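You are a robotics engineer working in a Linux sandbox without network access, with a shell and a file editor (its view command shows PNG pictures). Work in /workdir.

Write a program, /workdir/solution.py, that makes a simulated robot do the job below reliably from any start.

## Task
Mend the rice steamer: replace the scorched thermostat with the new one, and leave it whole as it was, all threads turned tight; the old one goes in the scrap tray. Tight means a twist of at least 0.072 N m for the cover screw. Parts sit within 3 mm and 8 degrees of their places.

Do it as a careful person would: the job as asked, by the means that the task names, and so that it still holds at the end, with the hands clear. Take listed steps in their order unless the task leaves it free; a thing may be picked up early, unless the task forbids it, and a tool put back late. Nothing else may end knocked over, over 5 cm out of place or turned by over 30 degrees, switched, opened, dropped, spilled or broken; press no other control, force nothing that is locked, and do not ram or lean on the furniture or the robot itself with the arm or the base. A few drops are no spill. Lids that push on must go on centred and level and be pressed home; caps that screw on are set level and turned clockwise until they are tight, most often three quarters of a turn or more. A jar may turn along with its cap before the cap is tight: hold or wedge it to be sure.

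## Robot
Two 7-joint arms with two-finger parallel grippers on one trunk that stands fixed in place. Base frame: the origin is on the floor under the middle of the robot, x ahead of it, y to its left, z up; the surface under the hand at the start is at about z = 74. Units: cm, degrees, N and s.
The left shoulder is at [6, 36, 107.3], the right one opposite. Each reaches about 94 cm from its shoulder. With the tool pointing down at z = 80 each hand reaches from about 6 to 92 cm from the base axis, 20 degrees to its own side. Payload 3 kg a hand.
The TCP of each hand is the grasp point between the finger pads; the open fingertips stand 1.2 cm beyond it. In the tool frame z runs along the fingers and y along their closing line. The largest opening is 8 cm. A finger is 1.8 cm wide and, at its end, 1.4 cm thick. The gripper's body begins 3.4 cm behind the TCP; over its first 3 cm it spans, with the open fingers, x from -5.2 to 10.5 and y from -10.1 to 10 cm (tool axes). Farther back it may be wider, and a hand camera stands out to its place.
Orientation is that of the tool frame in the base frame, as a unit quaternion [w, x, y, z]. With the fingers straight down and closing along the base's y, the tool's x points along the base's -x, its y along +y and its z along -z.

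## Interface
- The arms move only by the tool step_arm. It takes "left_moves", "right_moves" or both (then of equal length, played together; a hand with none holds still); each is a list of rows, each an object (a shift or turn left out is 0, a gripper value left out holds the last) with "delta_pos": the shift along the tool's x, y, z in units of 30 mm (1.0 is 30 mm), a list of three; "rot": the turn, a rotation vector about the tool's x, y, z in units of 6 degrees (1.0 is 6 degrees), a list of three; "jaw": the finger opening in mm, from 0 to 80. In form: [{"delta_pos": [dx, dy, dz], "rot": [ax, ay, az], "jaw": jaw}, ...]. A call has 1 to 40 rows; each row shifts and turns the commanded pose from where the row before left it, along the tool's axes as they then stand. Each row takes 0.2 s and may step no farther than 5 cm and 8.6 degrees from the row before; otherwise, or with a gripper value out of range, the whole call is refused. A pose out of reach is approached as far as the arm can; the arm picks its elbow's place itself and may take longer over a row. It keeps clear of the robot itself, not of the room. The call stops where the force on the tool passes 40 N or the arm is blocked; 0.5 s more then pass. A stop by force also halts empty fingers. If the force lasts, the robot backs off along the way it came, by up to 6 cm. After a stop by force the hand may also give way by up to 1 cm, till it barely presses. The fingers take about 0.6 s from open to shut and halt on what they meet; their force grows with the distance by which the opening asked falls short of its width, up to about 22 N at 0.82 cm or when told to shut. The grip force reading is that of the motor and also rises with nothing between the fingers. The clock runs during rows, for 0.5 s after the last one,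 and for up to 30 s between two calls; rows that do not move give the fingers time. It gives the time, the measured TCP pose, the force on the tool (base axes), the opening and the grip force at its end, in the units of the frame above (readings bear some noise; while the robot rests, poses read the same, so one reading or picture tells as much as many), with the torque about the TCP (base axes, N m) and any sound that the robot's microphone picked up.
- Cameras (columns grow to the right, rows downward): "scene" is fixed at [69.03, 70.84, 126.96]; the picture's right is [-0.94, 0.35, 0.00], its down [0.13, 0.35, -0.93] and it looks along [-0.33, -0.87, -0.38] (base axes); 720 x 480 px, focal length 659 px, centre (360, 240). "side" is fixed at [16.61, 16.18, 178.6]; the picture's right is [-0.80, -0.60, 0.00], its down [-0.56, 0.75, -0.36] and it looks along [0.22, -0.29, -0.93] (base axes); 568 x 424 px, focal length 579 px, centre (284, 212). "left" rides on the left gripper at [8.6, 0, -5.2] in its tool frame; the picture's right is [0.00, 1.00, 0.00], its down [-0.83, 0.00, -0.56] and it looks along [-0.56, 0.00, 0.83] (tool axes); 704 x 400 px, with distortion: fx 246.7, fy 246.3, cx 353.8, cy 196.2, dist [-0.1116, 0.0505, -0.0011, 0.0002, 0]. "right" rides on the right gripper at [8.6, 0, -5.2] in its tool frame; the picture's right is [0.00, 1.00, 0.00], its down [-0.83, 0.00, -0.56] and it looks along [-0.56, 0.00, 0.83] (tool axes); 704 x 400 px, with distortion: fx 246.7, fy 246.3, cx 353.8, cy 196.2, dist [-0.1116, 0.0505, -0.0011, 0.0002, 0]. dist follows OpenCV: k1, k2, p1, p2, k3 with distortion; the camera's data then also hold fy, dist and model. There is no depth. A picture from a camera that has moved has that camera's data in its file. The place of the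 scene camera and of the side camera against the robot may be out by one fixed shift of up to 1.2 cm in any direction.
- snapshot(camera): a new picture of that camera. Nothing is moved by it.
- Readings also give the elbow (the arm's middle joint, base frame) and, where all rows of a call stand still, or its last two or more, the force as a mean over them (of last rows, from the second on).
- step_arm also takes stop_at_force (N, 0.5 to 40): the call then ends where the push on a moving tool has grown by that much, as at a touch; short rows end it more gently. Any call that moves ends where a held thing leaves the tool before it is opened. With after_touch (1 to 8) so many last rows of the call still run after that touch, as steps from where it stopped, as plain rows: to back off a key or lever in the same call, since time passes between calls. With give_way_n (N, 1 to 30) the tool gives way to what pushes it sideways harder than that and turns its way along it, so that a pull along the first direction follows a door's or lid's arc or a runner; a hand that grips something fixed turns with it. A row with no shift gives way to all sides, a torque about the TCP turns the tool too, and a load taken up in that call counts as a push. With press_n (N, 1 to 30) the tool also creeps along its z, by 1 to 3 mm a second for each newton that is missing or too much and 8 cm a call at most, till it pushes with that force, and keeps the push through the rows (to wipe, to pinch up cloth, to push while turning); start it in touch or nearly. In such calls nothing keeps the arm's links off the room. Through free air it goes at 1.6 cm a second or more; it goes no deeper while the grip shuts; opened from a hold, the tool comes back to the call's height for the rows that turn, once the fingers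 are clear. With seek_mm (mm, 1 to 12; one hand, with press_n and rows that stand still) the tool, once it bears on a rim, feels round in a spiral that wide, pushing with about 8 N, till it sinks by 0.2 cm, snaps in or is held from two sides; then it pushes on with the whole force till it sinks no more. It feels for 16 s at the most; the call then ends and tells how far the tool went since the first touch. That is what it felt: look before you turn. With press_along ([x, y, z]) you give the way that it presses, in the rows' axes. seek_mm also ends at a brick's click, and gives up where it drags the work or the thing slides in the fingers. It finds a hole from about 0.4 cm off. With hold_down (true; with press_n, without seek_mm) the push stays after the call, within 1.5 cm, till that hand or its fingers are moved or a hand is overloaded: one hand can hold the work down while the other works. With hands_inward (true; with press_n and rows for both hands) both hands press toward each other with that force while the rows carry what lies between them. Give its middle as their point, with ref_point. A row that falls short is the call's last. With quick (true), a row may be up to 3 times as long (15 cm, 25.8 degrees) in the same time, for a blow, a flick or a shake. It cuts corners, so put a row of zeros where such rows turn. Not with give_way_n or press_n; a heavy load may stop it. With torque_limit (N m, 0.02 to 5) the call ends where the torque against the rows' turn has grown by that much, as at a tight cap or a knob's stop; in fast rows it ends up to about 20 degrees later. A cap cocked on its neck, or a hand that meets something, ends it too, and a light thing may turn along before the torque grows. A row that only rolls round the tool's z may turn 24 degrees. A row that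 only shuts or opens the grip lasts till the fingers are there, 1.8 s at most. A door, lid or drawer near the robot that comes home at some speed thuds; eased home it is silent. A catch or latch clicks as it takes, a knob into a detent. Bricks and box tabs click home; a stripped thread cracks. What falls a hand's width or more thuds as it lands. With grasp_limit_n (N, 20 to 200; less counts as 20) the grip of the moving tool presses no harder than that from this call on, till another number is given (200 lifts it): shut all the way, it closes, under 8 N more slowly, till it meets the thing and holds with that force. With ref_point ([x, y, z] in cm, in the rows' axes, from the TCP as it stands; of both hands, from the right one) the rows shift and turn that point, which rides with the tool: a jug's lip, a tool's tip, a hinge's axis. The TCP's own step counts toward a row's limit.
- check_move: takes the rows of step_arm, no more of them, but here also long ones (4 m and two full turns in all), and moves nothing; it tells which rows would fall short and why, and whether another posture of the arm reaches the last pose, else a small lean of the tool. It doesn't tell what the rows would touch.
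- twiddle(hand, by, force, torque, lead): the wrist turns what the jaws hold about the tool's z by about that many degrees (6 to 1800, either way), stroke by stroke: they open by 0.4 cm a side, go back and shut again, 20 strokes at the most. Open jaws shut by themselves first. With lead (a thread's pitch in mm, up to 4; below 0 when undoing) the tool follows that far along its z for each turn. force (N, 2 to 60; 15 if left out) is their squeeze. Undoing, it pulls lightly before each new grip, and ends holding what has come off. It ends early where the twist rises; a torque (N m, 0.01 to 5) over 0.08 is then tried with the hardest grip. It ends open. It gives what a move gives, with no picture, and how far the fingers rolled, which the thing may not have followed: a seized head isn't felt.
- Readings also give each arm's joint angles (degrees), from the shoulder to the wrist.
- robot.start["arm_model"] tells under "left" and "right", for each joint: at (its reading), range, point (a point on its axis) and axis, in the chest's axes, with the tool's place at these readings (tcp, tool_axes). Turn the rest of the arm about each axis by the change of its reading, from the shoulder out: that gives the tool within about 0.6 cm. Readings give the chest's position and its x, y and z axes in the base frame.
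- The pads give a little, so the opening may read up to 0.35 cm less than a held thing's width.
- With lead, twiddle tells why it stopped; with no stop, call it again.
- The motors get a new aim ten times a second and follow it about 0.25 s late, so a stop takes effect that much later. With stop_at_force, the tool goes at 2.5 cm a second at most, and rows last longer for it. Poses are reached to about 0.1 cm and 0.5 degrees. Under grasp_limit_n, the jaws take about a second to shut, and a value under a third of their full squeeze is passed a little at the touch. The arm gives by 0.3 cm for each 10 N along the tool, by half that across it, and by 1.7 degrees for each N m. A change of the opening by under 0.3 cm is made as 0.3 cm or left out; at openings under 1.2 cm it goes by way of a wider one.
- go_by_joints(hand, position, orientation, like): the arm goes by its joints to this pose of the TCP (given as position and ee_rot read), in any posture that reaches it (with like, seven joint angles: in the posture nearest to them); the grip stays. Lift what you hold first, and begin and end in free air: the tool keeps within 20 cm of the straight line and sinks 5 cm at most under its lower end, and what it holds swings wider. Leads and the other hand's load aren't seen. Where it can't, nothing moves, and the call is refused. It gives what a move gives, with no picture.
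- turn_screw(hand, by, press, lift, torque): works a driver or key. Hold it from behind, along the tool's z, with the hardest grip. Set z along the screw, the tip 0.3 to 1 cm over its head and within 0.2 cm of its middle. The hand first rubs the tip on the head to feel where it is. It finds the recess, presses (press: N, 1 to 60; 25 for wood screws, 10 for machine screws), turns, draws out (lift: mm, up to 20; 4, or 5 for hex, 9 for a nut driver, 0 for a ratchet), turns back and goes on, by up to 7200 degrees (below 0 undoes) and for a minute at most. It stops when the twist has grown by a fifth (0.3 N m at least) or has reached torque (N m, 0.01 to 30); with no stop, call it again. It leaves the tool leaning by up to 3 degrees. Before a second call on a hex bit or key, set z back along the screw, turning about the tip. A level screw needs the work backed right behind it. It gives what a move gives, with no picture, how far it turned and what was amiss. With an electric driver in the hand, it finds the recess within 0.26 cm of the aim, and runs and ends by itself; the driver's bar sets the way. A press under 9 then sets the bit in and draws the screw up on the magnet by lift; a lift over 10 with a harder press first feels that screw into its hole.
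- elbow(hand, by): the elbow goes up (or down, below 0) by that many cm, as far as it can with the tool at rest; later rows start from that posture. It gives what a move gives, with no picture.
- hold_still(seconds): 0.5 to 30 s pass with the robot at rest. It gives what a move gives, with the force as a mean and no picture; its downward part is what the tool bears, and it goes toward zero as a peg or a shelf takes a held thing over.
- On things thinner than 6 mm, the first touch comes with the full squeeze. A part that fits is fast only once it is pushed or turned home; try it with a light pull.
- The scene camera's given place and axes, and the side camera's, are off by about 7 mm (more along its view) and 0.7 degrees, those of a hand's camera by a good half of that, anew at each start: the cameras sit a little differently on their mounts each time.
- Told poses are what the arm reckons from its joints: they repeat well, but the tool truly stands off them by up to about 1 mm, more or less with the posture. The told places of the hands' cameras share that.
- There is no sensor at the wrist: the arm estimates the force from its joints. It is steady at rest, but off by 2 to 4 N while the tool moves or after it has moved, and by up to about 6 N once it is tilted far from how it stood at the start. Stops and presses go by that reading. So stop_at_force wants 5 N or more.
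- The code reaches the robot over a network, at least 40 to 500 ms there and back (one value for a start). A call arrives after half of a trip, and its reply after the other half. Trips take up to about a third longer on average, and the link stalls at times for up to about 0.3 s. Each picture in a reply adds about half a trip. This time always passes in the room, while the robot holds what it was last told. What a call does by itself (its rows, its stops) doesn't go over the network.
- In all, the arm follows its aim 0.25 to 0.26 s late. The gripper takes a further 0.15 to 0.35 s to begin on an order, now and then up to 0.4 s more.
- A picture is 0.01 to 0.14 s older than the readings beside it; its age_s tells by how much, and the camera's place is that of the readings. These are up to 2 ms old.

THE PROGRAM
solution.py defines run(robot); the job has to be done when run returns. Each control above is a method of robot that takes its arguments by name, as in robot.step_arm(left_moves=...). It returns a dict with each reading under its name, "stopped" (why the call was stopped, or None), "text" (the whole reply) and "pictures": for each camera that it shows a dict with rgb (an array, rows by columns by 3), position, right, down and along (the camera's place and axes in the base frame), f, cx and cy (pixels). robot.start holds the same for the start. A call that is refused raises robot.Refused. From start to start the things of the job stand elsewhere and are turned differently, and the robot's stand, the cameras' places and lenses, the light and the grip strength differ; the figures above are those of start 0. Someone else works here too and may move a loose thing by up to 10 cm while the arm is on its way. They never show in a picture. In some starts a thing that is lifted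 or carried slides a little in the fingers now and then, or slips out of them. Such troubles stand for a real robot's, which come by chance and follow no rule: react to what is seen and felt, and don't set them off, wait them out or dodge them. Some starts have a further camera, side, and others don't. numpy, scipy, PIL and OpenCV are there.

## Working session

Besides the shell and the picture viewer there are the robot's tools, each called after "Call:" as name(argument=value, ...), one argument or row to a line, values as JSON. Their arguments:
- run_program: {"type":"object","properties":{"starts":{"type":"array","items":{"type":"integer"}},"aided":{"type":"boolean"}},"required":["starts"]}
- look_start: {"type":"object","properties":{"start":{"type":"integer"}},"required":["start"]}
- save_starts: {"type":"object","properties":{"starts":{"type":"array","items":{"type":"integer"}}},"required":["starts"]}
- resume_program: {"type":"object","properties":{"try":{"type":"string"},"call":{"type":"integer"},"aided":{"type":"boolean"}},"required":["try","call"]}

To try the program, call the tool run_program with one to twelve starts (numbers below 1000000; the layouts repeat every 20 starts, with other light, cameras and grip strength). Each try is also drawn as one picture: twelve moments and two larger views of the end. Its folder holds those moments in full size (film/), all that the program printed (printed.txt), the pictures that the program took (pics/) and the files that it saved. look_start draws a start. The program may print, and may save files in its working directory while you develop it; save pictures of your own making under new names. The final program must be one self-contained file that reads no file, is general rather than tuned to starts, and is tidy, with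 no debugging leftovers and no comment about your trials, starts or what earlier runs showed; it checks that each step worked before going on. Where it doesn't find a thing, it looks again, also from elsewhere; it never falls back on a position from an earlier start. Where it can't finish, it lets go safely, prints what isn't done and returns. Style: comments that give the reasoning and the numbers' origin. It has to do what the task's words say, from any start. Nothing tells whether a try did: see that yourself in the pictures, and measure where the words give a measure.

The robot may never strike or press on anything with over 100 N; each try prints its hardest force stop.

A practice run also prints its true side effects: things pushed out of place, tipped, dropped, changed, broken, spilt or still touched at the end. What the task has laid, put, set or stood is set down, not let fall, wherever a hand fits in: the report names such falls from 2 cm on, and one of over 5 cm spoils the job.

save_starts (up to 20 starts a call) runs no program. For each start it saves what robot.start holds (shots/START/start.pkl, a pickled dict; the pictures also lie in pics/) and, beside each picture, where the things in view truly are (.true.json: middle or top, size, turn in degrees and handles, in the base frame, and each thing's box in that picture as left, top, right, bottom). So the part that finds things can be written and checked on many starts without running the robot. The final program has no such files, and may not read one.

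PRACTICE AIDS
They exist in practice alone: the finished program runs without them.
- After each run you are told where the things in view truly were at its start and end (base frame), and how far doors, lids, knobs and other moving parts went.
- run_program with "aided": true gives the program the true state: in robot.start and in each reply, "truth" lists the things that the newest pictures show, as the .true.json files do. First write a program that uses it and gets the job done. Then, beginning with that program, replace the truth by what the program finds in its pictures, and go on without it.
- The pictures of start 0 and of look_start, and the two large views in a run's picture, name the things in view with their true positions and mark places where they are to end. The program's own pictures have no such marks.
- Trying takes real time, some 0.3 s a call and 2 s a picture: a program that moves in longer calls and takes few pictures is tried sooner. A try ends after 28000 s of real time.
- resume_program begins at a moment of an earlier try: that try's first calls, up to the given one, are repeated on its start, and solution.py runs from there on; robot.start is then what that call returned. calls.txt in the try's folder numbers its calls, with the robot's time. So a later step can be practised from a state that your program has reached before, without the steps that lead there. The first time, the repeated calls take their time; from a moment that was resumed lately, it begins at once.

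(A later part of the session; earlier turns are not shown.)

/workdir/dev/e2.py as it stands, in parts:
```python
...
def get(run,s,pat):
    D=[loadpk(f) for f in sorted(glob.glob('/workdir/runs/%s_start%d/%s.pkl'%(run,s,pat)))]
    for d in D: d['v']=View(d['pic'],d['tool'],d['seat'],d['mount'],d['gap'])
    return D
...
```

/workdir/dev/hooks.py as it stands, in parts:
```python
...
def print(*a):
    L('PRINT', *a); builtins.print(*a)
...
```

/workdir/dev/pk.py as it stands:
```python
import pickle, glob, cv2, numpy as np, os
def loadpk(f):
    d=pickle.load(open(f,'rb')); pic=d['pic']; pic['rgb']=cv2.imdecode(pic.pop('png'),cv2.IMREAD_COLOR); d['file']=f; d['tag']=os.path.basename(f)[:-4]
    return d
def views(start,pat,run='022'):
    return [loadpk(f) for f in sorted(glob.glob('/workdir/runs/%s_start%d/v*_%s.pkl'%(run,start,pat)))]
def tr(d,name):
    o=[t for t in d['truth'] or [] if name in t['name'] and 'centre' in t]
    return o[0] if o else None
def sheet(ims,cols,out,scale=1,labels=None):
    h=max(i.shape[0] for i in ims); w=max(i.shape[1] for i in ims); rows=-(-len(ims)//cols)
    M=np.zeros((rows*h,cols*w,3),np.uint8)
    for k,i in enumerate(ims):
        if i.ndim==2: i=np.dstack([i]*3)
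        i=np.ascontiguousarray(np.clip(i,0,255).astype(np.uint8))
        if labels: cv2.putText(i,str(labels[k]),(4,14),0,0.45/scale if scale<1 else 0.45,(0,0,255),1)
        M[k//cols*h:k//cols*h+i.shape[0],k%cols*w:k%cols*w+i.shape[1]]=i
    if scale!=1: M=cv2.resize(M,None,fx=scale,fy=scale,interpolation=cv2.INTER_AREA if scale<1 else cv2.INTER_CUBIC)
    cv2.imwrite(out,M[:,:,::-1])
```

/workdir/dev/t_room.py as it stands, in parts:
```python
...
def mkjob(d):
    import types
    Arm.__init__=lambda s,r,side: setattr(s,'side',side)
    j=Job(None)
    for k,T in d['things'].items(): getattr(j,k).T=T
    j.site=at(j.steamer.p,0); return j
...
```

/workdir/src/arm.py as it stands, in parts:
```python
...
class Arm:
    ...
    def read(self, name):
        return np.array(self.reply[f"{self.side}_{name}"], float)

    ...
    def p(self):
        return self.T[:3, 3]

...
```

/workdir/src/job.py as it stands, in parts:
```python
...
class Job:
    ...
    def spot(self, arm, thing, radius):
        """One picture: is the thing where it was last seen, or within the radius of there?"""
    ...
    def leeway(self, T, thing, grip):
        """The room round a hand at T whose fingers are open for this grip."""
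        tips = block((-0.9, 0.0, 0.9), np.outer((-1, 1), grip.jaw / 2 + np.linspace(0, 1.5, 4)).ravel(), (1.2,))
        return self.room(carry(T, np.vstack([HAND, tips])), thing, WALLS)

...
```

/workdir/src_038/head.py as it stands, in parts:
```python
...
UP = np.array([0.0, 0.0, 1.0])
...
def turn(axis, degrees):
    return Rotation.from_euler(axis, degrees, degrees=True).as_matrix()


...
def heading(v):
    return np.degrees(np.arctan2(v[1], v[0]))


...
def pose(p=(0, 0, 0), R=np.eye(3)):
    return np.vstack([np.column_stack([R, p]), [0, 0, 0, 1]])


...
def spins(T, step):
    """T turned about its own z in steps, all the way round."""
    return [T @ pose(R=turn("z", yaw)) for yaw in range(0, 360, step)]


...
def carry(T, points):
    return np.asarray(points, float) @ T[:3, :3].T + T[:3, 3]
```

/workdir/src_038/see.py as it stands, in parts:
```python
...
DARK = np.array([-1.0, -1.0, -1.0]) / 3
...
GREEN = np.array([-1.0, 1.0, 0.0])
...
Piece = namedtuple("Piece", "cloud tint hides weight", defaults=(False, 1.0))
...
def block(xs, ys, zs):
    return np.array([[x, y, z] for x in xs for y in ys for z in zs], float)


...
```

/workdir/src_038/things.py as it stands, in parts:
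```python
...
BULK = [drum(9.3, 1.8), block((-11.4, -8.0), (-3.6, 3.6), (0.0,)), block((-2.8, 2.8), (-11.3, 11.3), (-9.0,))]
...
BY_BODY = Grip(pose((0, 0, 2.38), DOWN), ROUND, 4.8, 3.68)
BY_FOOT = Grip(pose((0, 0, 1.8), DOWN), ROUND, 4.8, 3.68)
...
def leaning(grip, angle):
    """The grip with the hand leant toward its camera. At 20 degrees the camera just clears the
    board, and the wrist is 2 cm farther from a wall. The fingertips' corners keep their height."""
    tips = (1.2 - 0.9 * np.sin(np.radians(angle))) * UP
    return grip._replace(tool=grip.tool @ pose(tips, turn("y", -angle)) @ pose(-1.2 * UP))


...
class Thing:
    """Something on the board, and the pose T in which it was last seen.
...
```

```bash
cd /workdir && cat dev/t_leaf.py; echo -----; cat dev/t_room.py; echo -----; cat dev/t_room3.py; echo -----; cat dev/t_room5.py; echo ----; cat dev/hooks.py; cat build.sh; ls runs | tail -30
```

```text
exec(open('/workdir/dev/t_room.py').read().split("if __name__")[0])
import time
LEAFLET=[Piece(block((0.0,),(-21,21),(0.0,7.0))@turn('y',-27)-1.2*UP,np.array([0,-0.5,1.5]))]
for run in ('029','031','033','038','040'):
  for f in sorted(glob.glob('/workdir/runs/%s_start*'%run)):
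    s=int(f.split('start')[1]); D=get(run,s,'v*_r_survey_spot')
    if not D: continue
    d=D[0]; j=mkjob(d)
    t=Thing('leaflet',LEAFLET,60,0.3); t.T=pose(j.site+(20,-26,0))
    j.right.look=lambda: d['v']; j.right.load=None
    Q=[]; _f=fit
    def fit2(*a):
        o=_f(*a); Q.append(round(float(o[1]),2)); return o
    fit=fit2; t0=time.time(); ok=j.spot(j.right,t,12); fit=_f
    L=tr(d,'leaflet'); e=''
    if L: a=np.radians(L['yaw']+90); e=(t.p[:2]-(np.array(L['centre'][:2])-9.65*np.array([np.cos(a),np.sin(a)]))),round(heading(t.T[:3,0])-L['yaw']-90,1)
    if not L or abs(e[0][0])>0.6 or abs(e[1])>1 or max(Q)<0.5: print(s,ok,(t.p-j.site)[:2],e,sorted(Q)[::-1][:6])
-----
exec(open('/workdir/dev/e2.py').read())
class R: pass
def mkjob(d):
    import types
    Arm.__init__=lambda s,r,side: setattr(s,'side',side)
    j=Job(None)
    for k,T in d['things'].items(): getattr(j,k).T=T
    j.site=at(j.steamer.p,0); return j
if __name__=='__main__':
  for run,S in (('031',range(120,132)),('033',(132,133,134,135,136,137,138,139,142,146,148,149))):
    for s in S:
        o=str(s)
        for pat,k in (('v*l_undo_hand_over',None),('v*r_tighten_spot','driver'),('v*r_put-in_spot','new'),('v*r_put-in_spot','lever'),('v*put-back-cover_spot','cover')):
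            F=sorted(glob.glob('/workdir/runs/%s_start%d/%s.pkl'%(run,s,pat)))
            if not F or not k: continue
            j=mkjob(loadpk(F[0])); t=getattr(j,k); g,goal=j.choose_grip(t)
            o+=' | %s %d %.2f y%.0f'%(k,[x is g for x in t.grips].index(True),j.leeway(goal,t,g),heading(-goal[:3,0]))
        print(o)
-----
exec(open('/workdir/dev/t_room.py').read().split("if __name__")[0])
for run,S in (('038',(148,150,151,152,153,154,155,156,157,158,159)),('031',range(120,132))):
  for s in S:
    F=sorted(glob.glob('/workdir/runs/%s_start%d/v*r_take-out-lever_spot.pkl'%(run,s)))
    d=loadpk(F[0]); j=mkjob(d); a=j.right; a.load=j.lever; g,goal=j.choose_grip(j.lever); a.hold=inv(goal)@j.lever.T; a.held_by=g
    T=j.free_spot(a); L=T@a.hold; o='%d S%s lever %s tray %s new %s'%(s,j.site[:2].round(),(L[:2,3]-j.site[:2]).round(1),(j.tray.p-j.site)[:2].round(1),(j.new.p-j.site)[:2].round(1))
    j.lever.T=L
    for k in ('lever','new','driver'):
        t=getattr(j,k); g,goal=j.choose_grip(t); o+=' | %s g%d %.2f y%.0f'%(k,[x is g for x in t.grips].index(True),j.leeway(goal,t,g),heading(-goal[:3,0]))
    g,goal=j.choose_grip(j.old); hold=inv(goal)@j.old.T
    G=j.roomiest([T @ inv(hold) for T in spins(j.tray.T @ j.old.rest, ROUND)], j.old); o+=' | scrap y%.0f %.2f'%(heading(-G[:3,0]),j.leeway(G,j.old,g))
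    print(o)
-----
exec(open('/workdir/dev/t_room.py').read().split("if __name__")[0])
F=sorted(glob.glob('/workdir/runs/040_start165/v*r_put-in_spot.pkl'))
d=loadpk(F[0]); j=mkjob(d)
HAND = np.vstack([block((-2.3, 2.3), np.linspace(-10.1, 10.1, 9), (-3.4,)), block((-5.3,10.5), (-2.4,0,2.4), (-3.4,)), block((-5.3,7.0), (-2.4,0,2.4), (-8.0,)),
     block((-2.3, 2.3), np.linspace(-10.1, 10.1, 9), (-8,)), drum(4.7,-10,sides=12)])
def room(self, points, but, tray):
    clouds = [carry(self.steamer.T, cloud) for cloud in BULK] + [carry(self.tray.T, cloud) for cloud in tray]
    clouds += [carry(thing.T, thing.cloud) for thing in (self.cover, self.lever, self.old, self.new, self.driver) if thing is not but and thing.T is not None and thing.p[2] < 5.0]
    gaps = [np.min(self.site[0] + 16.6 + 0.5 * points[:, 2] - points[:, 0])*0.9]
    for cloud in clouds:
        hull, top = cv2.convexHull(cloud[:, :2].astype(np.float32)), cloud[:, 2].max()
        gaps += [max(-cv2.pointPolygonTest(hull, (x, y), True), z - top) for x, y, z in points]
    return min(gaps)
Job.room=room
BY_STEM=Grip(pose((0,0,3.5),DOWN),ROUND,2.4,0.55)
G={'a':BY_BODY,'b':leaning(BY_FOOT,10),'c':leaning(BY_FOOT,20),'d':BY_STEM,'e':leaning(BY_STEM,15),'f':leaning(BY_STEM,30)}
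xs=np.arange(0,12.1,1.5)
print('   ',''.join('%12.1f'%x for x in xs))
for y in np.arange(-4,-19,-1.5):
    o='%5.1f'%y
    for x in xs:
        if np.hypot(x,y)<11.4: o+=' '*12; continue
        T=pose(j.site+(x,y,0)); r={k:max(j.leeway(S@g.tool,j.new,g) for S in spins(T,10)) for k,g in G.items()}
        k=max('abc',key=r.get); m=max('def',key=r.get); o+=' %s%4.1f/%s%4.1f'%(k,r[k],m,r[m])
    print(o)
----


# ======== development hooks: logging only ========
import pickle, sys, time, traceback, builtins
np.set_printoptions(precision=2, suppress=True, linewidth=250)
_log = open('log.txt', 'w'); _S = {'t': 0, 'n': 0, 'truth': {}, 'tag': '', 'job': None, 'elbow': 99}
def L(*a):
    builtins.print('%5.0f' % _S['t'], *a, file=_log); _log.flush()
def print(*a):
    L('PRINT', *a); builtins.print(*a)
KEYS = {'steamer': 'upturned', 'cover': 'bottom cover', 'lever': 'lever', 'spring': 'spring', 'old thermostat': 'scorched', 'new thermostat': 'new th', 'screwdriver': 'driver', 'scrap tray': 'scrap tray'}
def _note(r):
    if 'time_s' in r: _S['t'] = r['time_s']
    _S['now'] = [t for t in r.get('truth') or [] if 'centre' in t]
def _tr(key): return [t for t in _S.get('now', []) if key in t['name']]
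def _show(*keys): return ' ; '.join('%s %s y%s t%s' % (k[:6], t['centre'], t['yaw'], t['tilt']) for k in keys for t in _tr(k))
def _P(T): return '%s y%.1f l%.1f' % (T[:3, 3], heading(T[:3, 0]), lean(T[:3, 2]))
def _who():
    return '/'.join([f.name for f in traceback.extract_stack()[:-2] if not f.name.startswith(('_', '<')) and f.name not in ('persist', 'run', 'go', 'play', 'look', 'refit')][-3:])
def _extra(r):
    x = [l for l in r['text'].split('\n') if l and not l.startswith(('time_s', 'left', 'right', 'chest', 'stopped', 'Stopped', 'truth', 'head pan', 'stops so far'))]
    return 'EXTRA ' + ' / '.join(x)[:300] if x else ''
_play = Arm.play
def _play2(self, rows, **o):
    try: return _play(self, rows, **o)
    finally:
        r = self.reply; _note(r); e = self.read('elbow')[0]; _S['elbow'] = min(_S['elbow'], e)
        keys = [KEYS[self.load.name]] if self.load and self.load.name != 'screwdriver' else ['screw'] if 'press_n' in o else []
        L('   ', self.side[0], _who(), 'n%d' % len(rows), self.p, 'y%.1f' % self.yaw, 'F', self.read('wrist_force'), 'Tz', self.read('torque')[2], 'gap', self.gap, 'J%s' % np.round(self.read('joint angles')[[0, 1, 2]]).astype(int), 'J7', self.read('joint angles')[6], 'E%s' % np.round(self.read('elbow')).astype(int), ('LEANT ' + r['text'].split('leant')[1][:40].replace('\n', ' ')) if 'leant' in r['text'] else '', _show(*keys), ('STOP ' + r['stopped'][8:16] + r['stopped'].split(':', 1)[-1][:70]) if r['stopped'] else '', _extra(r))
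Arm.play = _play2
def _look(self):
    r = self.robot.snapshot(camera=self.side); _note(r); picture = r['pictures'][self.side]
    v = View(picture, self.lens_pose(picture) @ inv(self.seat), self.seat, self.mount, self.gap)
    _S['n'] += 1; pic = dict(picture); pic['png'] = cv2.imencode('.png', pic.pop('rgb'))[1]; job = _S['job']
    tag = 'v%03d_%s_%s_%s' % (_S['n'], self.side[0], _S['tag'], _who().split('/')[-1])
    pickle.dump({'pic': pic, 'side': self.side, 'tool': v.tool, 'seat': self.seat, 'mount': self.mount, 'gap': self.gap, 'floor': self.floor, 'hold': self.hold, 'load': self.load and self.load.name, 'truth': r.get('truth'),
                 'things': {k: t.T for k, t in vars(job).items() if isinstance(t, Thing)}}, open(tag + '.pkl', 'wb'))
    L('   LOOK', tag, 'drift %.3f' % norm(v.tool[:3, 3] - self.p))
    return v
Arm.look = _look
_unwind = Arm.unwind
def _unwind2(self):
    q = self.read('joint angles'); _unwind(self)
    if norm(q - self.read('joint angles')) > 0.5: _note(self.reply); L('   UNWIND', self.side, q, self.read('joint angles'), self.p, self.reply['stopped'])
Arm.unwind = _unwind2
_fit = fit
def fit(views, shape, T, give, *a):
    out = _fit(views, shape, T, give, *a); w = _who()
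    if 'spot' not in w: L('   FIT', w, _P(out[0]), 'q %.2f' % out[1], 'd', (inv(T) @ out[0])[:3, 3], rotvec((inv(T) @ out[0])[:3, :3]), out[2] if len(views) > 1 else '')
    else: _S.setdefault('qs', []).append(round(float(out[1]), 2))
    return out
_spot = Job.spot
def _spot2(self, arm, thing, radius):
    T0 = thing.T; _S['qs'] = []; t = time.process_time(); ok = _spot(self, arm, thing, radius)
    L('  SPOT' if ok else '  MISS', thing.name, _P(thing.T), 'moved %.2f' % norm(thing.p - T0[:3, 3]), _S['qs'], '%.1fs' % (time.process_time() - t), _show(KEYS.get(thing.name, '?')))
    return ok
Job.spot = _spot2
_aim = Job.set_tip
def _aim2(self, screw, shift):
    tip = _aim(self, screw, shift); L('  AIM tip', tip, 'screw', carry(self.cover.T, screw.place), 'shift', shift[:2], 'cover yaw %.1f' % heading(self.cover.T[:3, 0])); return tip
Job.set_tip = _aim2
_depth = Job.level
def _depth2(self, screw, tip):
    d = _depth(self, screw, tip); L('  ENTER' if 'enter' in _who() else '  DEPTH', 'was %.2f now %.2f' % (screw.level, d)); return d
Job.level = _depth2
_persist = persist
def persist(step, *args):
    _S['job'] = step.__self__; _S['tag'] = step.__name__.replace('_', '-')
    L('STEP', step.__name__, [getattr(a, 'name', getattr(a, 'side', getattr(a, 'place', a))) for a in args], 'floors', step.__self__.left.floor, step.__self__.right.floor)
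    return _persist(step, *args)
_run = run
def run(robot):
    _note(robot.start)
    try: _run(robot)
    except Exception:
        L(traceback.format_exc()); builtins.print(traceback.format_exc()[-900:])
    L('END elbow', _S['elbow'])
#!/bin/sh
cd /workdir && cat src/head.py src/see.py src/things.py src/arm.py src/job.py > solution.py
for f in "$@"; do cat dev/$f.py >> solution.py; done
python3 -m py_compile solution.py && rm -rf __pycache__ && wc -l solution.py
033_start149
034_start148
035_start148
036_start148
037_start148
038_start146
038_start148
038_start150
038_start151
038_start152
038_start153
038_start154
038_start155
038_start156
038_start157
038_start158
038_start159
039_start146
040_start146
040_start152
040_start153
040_start155
040_start157
040_start159
040_start160
040_start161
040_start162
040_start163
040_start164
040_start165
```

```bash
cd /workdir && cp -r src src_040 && cat dev/e2.py && cat > dev/t_room6.py <<'EOF'
exec(open('/workdir/dev/t_room.py').read().split("if __name__")[0])
F=sorted(glob.glob('/workdir/runs/040_start165/v*r_put-in_spot.pkl'))
d=loadpk(F[0]); j=mkjob(d)
HAND = np.vstack([block((-2.1,2.1), np.linspace(-10.1,10.1,9), (-3.4,-9.0)), block((-5.3,7.3,11.0), (-2.2,0,2.2), (-4.2,))])
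EDGE=16.6
def room(self, points, but, tray):
    clouds = [carry(self.steamer.T, cloud) for cloud in BULK] + [carry(self.tray.T, cloud) for cloud in tray]
    clouds += [carry(thing.T, thing.cloud) for thing in (self.cover, self.lever, self.old, self.new, self.driver) if thing is not but and thing.T is not None and thing.p[2] < 5.0]
    gaps = [np.min(self.site[0] + EDGE + 0.5 * points[:, 2] - points[:, 0])*0.9]
    for cloud in clouds:
        hull, top = cv2.convexHull(cloud[:, :2].astype(np.float32)), cloud[:, 2].max()
        gaps += [max(-cv2.pointPolygonTest(hull, (x, y), True), z - top) for x, y, z in points]
    return min(gaps)
Job.room=room
G={'a':BY_BODY,'b':leaning(BY_FOOT,10),'c':leaning(BY_FOOT,20),'d':leaning(BY_FOOT,30)}
xs=np.arange(0,12.1,1.5)
for EDGE in (16.6,20):
  print('   ',''.join('%8.1f'%x for x in xs))
  for y in np.arange(-4,-19,-1.5):
    o='%5.1f'%y
    for x in xs:
        if np.hypot(x,y)<12: o+=' '*8; continue
        T=pose(j.site+(x,y,0)); r={k:max(j.leeway(S@g.tool,j.new,g) for S in spins(T,5)) for k,g in G.items()}
        k=max('abcd',key=r.get); o+='   %s%4.1f'%(k,r[k])
    print(o)
EOF
python3 dev/t_room6.py
```

```text
import sys; sys.path.insert(0,'/workdir/dev')
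from pk import *
for f in ('head','see','things','arm','job'): exec(open('/workdir/src/%s.py'%f).read())
np.set_printoptions(precision=2,suppress=True,linewidth=200)
def get(run,s,pat):
    D=[loadpk(f) for f in sorted(glob.glob('/workdir/runs/%s_start%d/%s.pkl'%(run,s,pat)))]
    for d in D: d['v']=View(d['pic'],d['tool'],d['seat'],d['mount'],d['gap'])
    return D
def draw(v,thing,T,scale=2,crop=None,reach=2.5,mask=False,centre=None):
    im=cv2.resize(np.clip(v.rgb,0,255).astype(np.uint8),None,fx=scale,fy=scale,interpolation=cv2.INTER_CUBIC)
    if mask:
        m=cv2.resize(v.clear,None,fx=scale,fy=scale,interpolation=cv2.INTER_NEAREST); im[m==0]=im[m==0]*[1,0.6,1]
    P=np.zeros((0,2))
    if thing is not None:
        pts,n,uv,trust,w=v.edges(thing,T,reach); P=v.pixels(carry(T,pts)) if len(pts) else P
        for a,b,t in zip(P,uv,trust):
            ok=t>0.5 and np.linalg.norm(a-b)<1
            q=np.round((a+0.5)*scale-0.5).astype(int); cv2.circle(im,tuple(map(int,q)),1 if scale>2 else 0,(0,255,255) if ok else (255,0,255),-1)
    if crop:
        c=(v.pixels(centre) if centre is not None else v.pixels(T[:3,3]) if not len(P) else (P.min(0)+P.max(0))/2)*scale; w,h=crop
        im=cv2.getRectSubPix(im,(int(w*scale),int(h*scale)),(float(round(c[0])),float(round(c[1]))))
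    return im
def top(v,c,half,cell,grid=1):
    g,im,ok=v.from_above(np.array(c,float),half,cell); im=np.clip(im,0,255).astype(np.uint8)[::-1].copy(); n=im.shape[0]
    if grid:
        for x in np.arange(-int(half/grid)*grid,half,grid):
            for y in np.arange(-int(half/grid)*grid,half,grid):
                cv2.circle(im,(int(round((x+half)/cell)),n-1-int(round((y+half)/cell))),2 if abs(x)<1e-6 or abs(y)<1e-6 else 1,(0,255,255),-1)
    return im
import pickle
MOUNTS=pickle.load(open('/workdir/dev/mounts.pkl','rb'))
def old(s,pat,floor=75.2):
    D=views(s,pat,'022')
    for d in D:
        pic=d['pic']; tool=pose(d['p']-floor*UP,d['R']); lens=pose(pic['position']-floor*UP,np.column_stack([pic[k] for k in('right','down','along')]))
        d['tool']=tool; d['seat']=inv(tool)@lens; d['mount']=np.array(MOUNTS[s,d['side'][0]][0]); d['v']=View(pic,tool,d['seat'],d['mount'],d['gap'])
    return D
         0.0     1.5     3.0     4.5     6.0     7.5     9.0    10.5    12.0
 -4.0                                                                   a-2.1
 -5.5                                                                   a-1.8
 -7.0                                                           b-1.3   a-1.3
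 -8.5                                                   c-0.4   b-1.0   a-1.0
-10.0                                           d 0.5   d-0.1   a-0.1   a-0.5
-11.5                           d 0.8   d 1.2   c 0.9   b 0.4   a 0.1   a 0.1
-13.0   d 0.9   d 1.1   d 1.5   d 2.2   c 1.9   b 1.4   a 1.1   a 0.4   a 1.0
-14.5   c 1.7   c 1.7   d 1.9   d 2.8   c 2.2   d 1.7   a 1.4   a 1.0   a 1.0
-16.0   c 1.7   c 1.7   d 2.7   d 3.0   c 2.3   d 1.9   a 1.4   a 1.5   a 2.2
-17.5   d 1.5   d 2.6   d 3.1   c 2.7   b 2.8   a 2.6   a 2.0   a 2.5   a 2.3
         0.0     1.5     3.0     4.5     6.0     7.5     9.0    10.5    12.0
 -4.0                                                                   c-0.4
 -5.5                                                                   c-0.0
 -7.0                                                           d 0.7   b-0.0
 -8.5                                                   d 1.1   c 0.9   b 0.7
-10.0                                           d 1.3   d 2.1   c 1.3   a 1.0
-11.5                           d 0.8   d 1.4   d 2.4   c 2.2   b 2.0   a 1.8
-13.0   d 0.9   d 1.1   d 1.5   d 2.2   d 2.7   d 2.8   c 2.6   a 2.1   a 1.8
-14.5   c 1.7   c 1.7   d 1.9   d 2.8   d 2.8   d 3.4   d 2.8   a 2.7   a 1.8
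-16.0   c 1.7   c 1.7   d 2.7   d 3.0   d 3.5   c 3.5   b 3.3   a 3.1   a 2.2
-17.5   d 1.5   d 2.6   d 3.3   d 3.3   d 3.5   b 3.6   a 3.5   a 3.1   a 3.1
```

```bash
cd /workdir && cat > dev/t_leaf2.py <<'EOF'
exec(open('/workdir/dev/t_room.py').read().split("if __name__")[0])
ims=[]
for run,s in (('040',146),('040',152),('040',153),('040',155),('040',157),('040',159),('040',162),('040',165)):
    d=get(run,s,'v*_r_survey_spot')[0]; ims.append(d['pic']['rgb'])
im=np.vstack([np.hstack(ims[i:i+2]) for i in range(0,8,2)])
cv2.imwrite('/workdir/pics/leaf2.png',im[...,::-1])
EOF
python3 dev/t_leaf2.py
```

```text
(no output)
```

View /workdir/pics/leaf2.png

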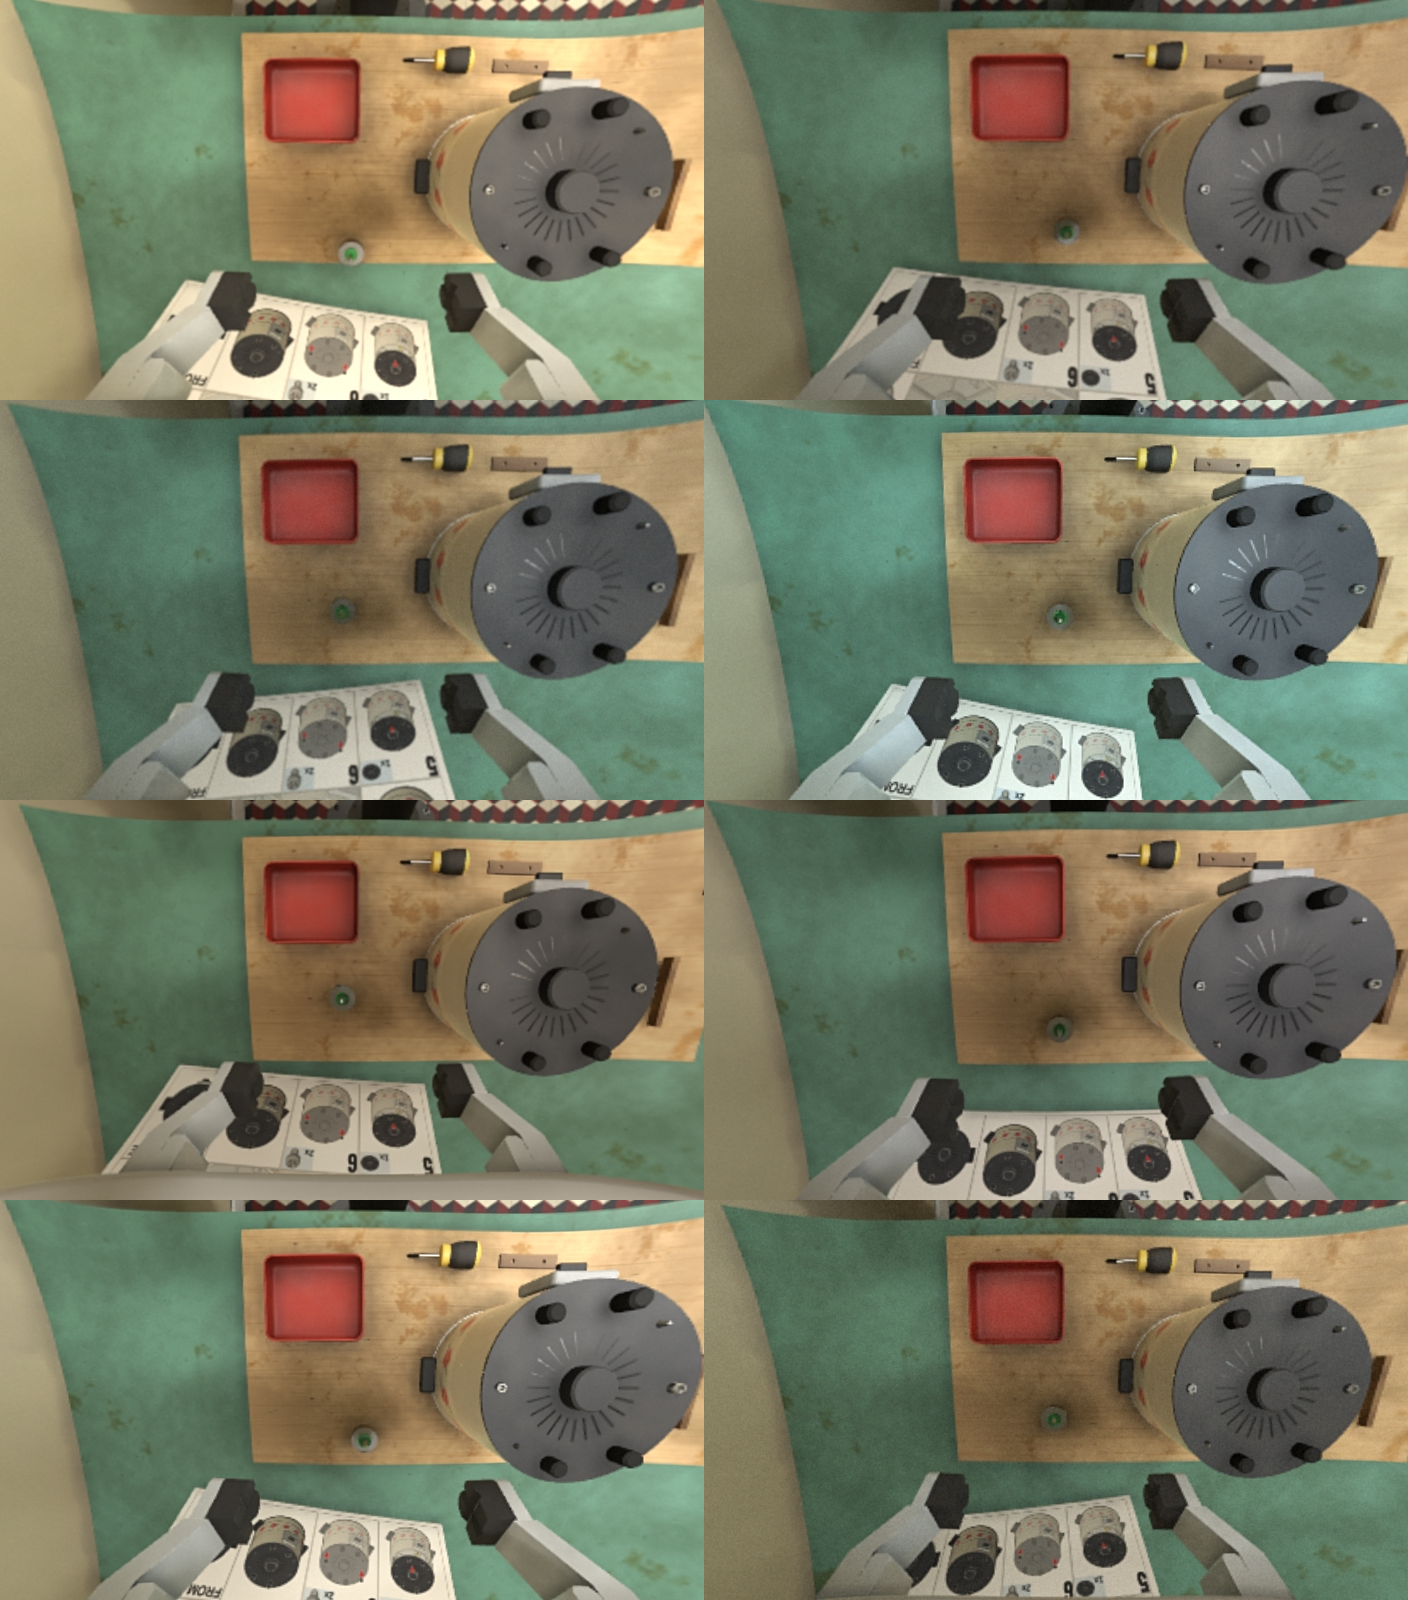

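```bash
cd /workdir && cat > dev/t_leaf.py <<'EOF'
exec(open('/workdir/dev/t_room.py').read().split("if __name__")[0])
import time
DS=[]
for run in ('029','031','033','038','040'):
  for f in sorted(glob.glob('/workdir/runs/%s_start*'%run)):
    s=int(f.split('start')[1]); D=get(run,s,'v*_r_survey_spot')
    if D: DS.append((s,D[0]))
print(len(DS))
for H,tint in ((7.0,-GREEN-DARK),(2.0,-GREEN-DARK),(12.0,-GREEN-DARK)):
  LEAFLET=[Piece(block((0.0,),(-21,21),(0.0,H))@turn('y',-27)-1.2*UP,tint)]
  print('H',H,tint); qs=[]
  for s,d in DS:
    j=mkjob(d)
    t=Thing('leaflet',LEAFLET,60,0.3); t.T=pose(j.site+(20,-26,0))
    j.right.look=lambda: d['v']; j.right.load=None
    Q=[]; _f=fit
    def fit2(*a):
        o=_f(*a); Q.append(round(float(o[1]),2)); return o
    fit=fit2; t0=time.time(); ok=j.spot(j.right,t,12); fit=_f
    L=tr(d,'leaflet'); e=''
    if L:
        a=np.radians(L['yaw']+90); n=np.array([np.cos(a),np.sin(a)]); dd=t.p[:2]-(np.array(L['centre'][:2])-9.65*n)
        e=np.array([dd@n,dd@[-n[1],n[0]]]),round(heading(t.T[:3,0])-L['yaw']-90,1)
    qs.append(max(Q))
    if not L or abs(e[0][0])>0.6 or abs(e[1])>1.5 or abs(e[0][1])>2: print(s,ok,(t.p-j.site)[:2],e,sorted(Q)[::-1][:6])
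  print(np.percentile(qs,[0,10,50,100]), time.time()-t0)
EOF
python3 dev/t_leaf.py
```

```text
58
H 7.0 [ 1.33 -0.67  0.33]
114 True [ 20.75 -19.37] (array([0.2 , 3.82]), np.float64(0.3)) [0.52, 0.52, 0.51, 0.51, 0.44, 0.44]
118 True [ 22.14 -27.13] (array([ 0.46, -2.27]), np.float64(0.1)) [0.51, 0.51, 0.51, 0.51, 0.41, 0.41]
129 True [ 23.62 -16.93] (array([0.46, 4.44]), np.float64(-0.7)) [0.5, 0.49, 0.49, 0.49, 0.4, 0.37]
134 True [ 20.84 -21.26] (array([0.31, 2.08]), np.float64(0.3)) [0.52, 0.51, 0.51, 0.51, 0.5, 0.47]
138 True [ 19.85 -18.44] (array([0.17, 6.91]), np.float64(0.2)) [0.5, 0.49, 0.49, 0.47, 0.47, 0.46]
139 True [ 23.35 -18.4 ] (array([0.56, 3.8 ]), np.float64(-0.7)) [0.51, 0.51, 0.49, 0.49, 0.46, 0.46]
154 True [ 21.39 -25.87] (array([ 0.48, -2.65]), np.float64(0.3)) [0.52, 0.51, 0.5, 0.5, 0.46, 0.46]
157 True [ 17.44 -25.72] (array([0.23, 2.66]), np.float64(-0.0)) [0.52, 0.51, 0.47, 0.47, 0.44, 0.35]
159 True [ 23.39 -19.35] (array([0.42, 2.99]), np.float64(0.1)) [0.52, 0.51, 0.51, 0.5, 0.46, 0.46]
[0.49 0.51 0.53 0.63] 0.2749161720275879
H 2.0 [ 1.33 -0.67  0.33]
104 True [ 12.82 -17.55] (array([-3.91,  7.36]), np.float64(1.8)) [0.45, 0.44, 0.42, 0.42, 0.41, 0.39]
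105 True [ 23.31 -25.62] (array([0.43, 2.73]), np.float64(0.3)) [0.49, 0.44, 0.44, 0.44, 0.4, 0.39]
107 True [ 21.84 -25.93] (array([0.32, 2.35]), np.float64(0.0)) [0.5, 0.48, 0.47, 0.47, 0.43, 0.42]
111 True [ 12.75 -17.78] (array([-4.02, 12.36]), np.float64(-4.1)) [0.48, 0.48, 0.47, 0.4, 0.38, 0.36]
114 True [ 21.33 -25.35] (array([ 0.26, -2.18]), np.float64(0.4)) [0.5, 0.48, 0.48, 0.42, 0.4, 0.37]
117 True [ 17.5  -25.88] (array([0.19, 2.72]), np.float64(0.0)) [0.53, 0.49, 0.48, 0.48, 0.47, 0.41]
119 True [ 23.41 -25.99] (array([ 0.39, -3.69]), np.float64(-0.2)) [0.49, 0.48, 0.44, 0.44, 0.41, 0.41]
120 True [ 12.82 -17.87] (array([-3.98, 13.05]), np.float64(-3.7)) [0.48, 0.48, 0.48, 0.4, 0.38, 0.36]
125 True [ 23.22 -25.64] (array([0.34, 2.62]), np.float64(0.1)) [0.49, 0.49, 0.48, 0.42, 0.4, 0.38]
127 True [ 21.82 -25.94] (array([0.4 , 2.43]), np.float64(-0.0)) [0.51, 0.49, 0.49, 0.44, 0.42, 0.39]
128 True [ 12.79 -18.45] (array([-9.92,  8.85]), np.float64(-0.1)) [0.47, 0.47, 0.42, 0.41, 0.38, 0.36]
129 True [ 21.11 -25.87] (array([ 0.36, -4.85]), np.float64(-0.7)) [0.53, 0.52, 0.52, 0.51, 0.51, 0.5]
130 True [ 18.56 -25.85] (array([ 0.26, -4.24]), np.float64(-0.1)) [0.48, 0.48, 0.47, 0.43, 0.4, 0.38]
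131 True [ 12.79 -18.67] (array([-3.94, 11.53]), np.float64(-4.0)) [0.44, 0.44, 0.4, 0.38, 0.37, 0.36]
133 True [ 19.41 -26.07] (array([0.31, 3.87]), np.float64(-0.3)) [0.46, 0.44, 0.44, 0.4, 0.38, 0.37]
134 True [ 21.26 -25.71] (array([ 0.34, -2.39]), np.float64(0.3)) [0.52, 0.44, 0.44, 0.42, 0.41, 0.4]
135 True [ 12.79 -18.21] (array([-11.33,   6.37]), np.float64(11.9)) [0.48, 0.48, 0.48, 0.4, 0.38, 0.36]
137 True [ 17.54 -25.9 ] (array([0.49, 2.77]), np.float64(0.2)) [0.55, 0.51, 0.45, 0.45, 0.41, 0.41]
139 True [ 23.37 -17.06] (array([0.58, 5.14]), np.float64(-0.7)) [0.52, 0.51, 0.51, 0.5, 0.45, 0.45]
149 True [ 23.18 -18.44] (array([0.3 , 2.63]), np.float64(-0.4)) [0.54, 0.54, 0.53, 0.53, 0.52, 0.48]
150 True [ 18.54 -25.85] (array([ 0.23, -4.39]), np.float64(-0.1)) [0.48, 0.47, 0.45, 0.43, 0.4, 0.38]
151 True [ 12.82 -17.87] (array([-3.99, 12.31]), np.float64(-4.0)) [0.48, 0.47, 0.42, 0.4, 0.38, 0.35]
153 True [ 19.52 -26.06] (array([0.29, 3.64]), np.float64(-0.2)) [0.48, 0.47, 0.47, 0.47, 0.4, 0.38]
154 True [ 21.39 -25.87] (array([ 0.48, -2.65]), np.float64(0.3)) [0.52, 0.45, 0.45, 0.42, 0.41, 0.39]
155 True [ 12.72 -17.99] (array([-11.46,   6.58]), np.float64(12.0)) [0.48, 0.48, 0.48, 0.41, 0.39, 0.37]
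157 True [ 12.87 -17.84] (array([-4.88, 10.21]), np.float64(4.0)) [0.44, 0.4, 0.39, 0.38, 0.37, 0.35]
159 True [ 23.42 -15.19] (array([0.45, 7.16]), np.float64(-0.4)) [0.54, 0.48, 0.48, 0.41, 0.39, 0.37]
153 True [ 19.42 -26.07] (array([0.2 , 3.64]), np.float64(-0.3)) [0.49, 0.48, 0.48, 0.45, 0.41, 0.39]
155 True [ 12.82 -17.63] (array([-11.42,   6.95]), np.float64(11.8)) [0.47, 0.47, 0.42, 0.4, 0.37, 0.36]
157 True [ 12.82 -18.29] (array([-4.9 ,  9.76]), np.float64(4.2)) [0.44, 0.43, 0.4, 0.38, 0.37, 0.37]
159 True [ 23.41 -25.49] (array([ 0.44, -3.15]), np.float64(0.2)) [0.53, 0.49, 0.48, 0.48, 0.41, 0.39]
160 True [ 12.84 -18.23] (array([-4.02, 12.66]), np.float64(-4.1)) [0.48, 0.48, 0.43, 0.41, 0.38, 0.36]
162 True [ 12.81 -17.59] (array([-10.53,   6.61]), np.float64(8.9)) [0.49, 0.49, 0.41, 0.4, 0.37, 0.35]
165 True [ 23.31 -25.63] (array([0.44, 2.73]), np.float64(0.3)) [0.53, 0.47, 0.47, 0.42, 0.4, 0.37]
[0.44 0.47 0.52 0.63] 0.20188307762145996
H 12.0 [ 1.33 -0.67  0.33]
114 True [ 20.43 -15.89] (array([0.18, 7.32]), np.float64(0.4)) [0.49, 0.49, 0.48, 0.48, 0.39, 0.35]
119 True [ 23.39 -31.19] (array([ 0.37, -8.89]), np.float64(-0.2)) [0.44, 0.43, 0.43, 0.4, 0.39, 0.3]
129 True [ 24.16 -15.  ] (array([0.49, 6.44]), np.float64(-0.7)) [0.51, 0.51, 0.4, 0.4, 0.38, 0.38]
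130 True [ 19.61 -15.75] (array([0.26, 5.91]), np.float64(-0.1)) [0.46, 0.46, 0.46, 0.37, 0.35, 0.35]
134 True [ 20.84 -21.22] (array([0.31, 2.12]), np.float64(0.3)) [0.47, 0.47, 0.47, 0.46, 0.42, 0.41]
138 True [ 19.27 -16.19] (array([0.16, 9.23]), np.float64(0.3)) [0.45, 0.45, 0.43, 0.41, 0.39, 0.39]
139 True [ 23.39 -14.35] (array([0.6 , 7.85]), np.float64(-0.7)) [0.4, 0.38, 0.37, 0.36, 0.35, 0.31]
148 True [ 22.89 -23.1 ] (array([0.21, 4.4 ]), np.float64(-0.1)) [0.44, 0.41, 0.41, 0.38, 0.36, 0.34]
154 True [ 21.38 -25.87] (array([ 0.47, -2.65]), np.float64(0.3)) [0.45, 0.45, 0.44, 0.44, 0.43, 0.39]
159 True [ 23.39 -18.74] (array([0.42, 3.6 ]), np.float64(-0.4)) [0.46, 0.45, 0.45, 0.44, 0.42, 0.4]
159 True [ 23.39 -18.74] (array([0.43, 3.6 ]), np.float64(0.2)) [0.45, 0.44, 0.44, 0.41, 0.41, 0.4]
[0.4  0.46 0.57 0.73] 0.25334882736206055
```

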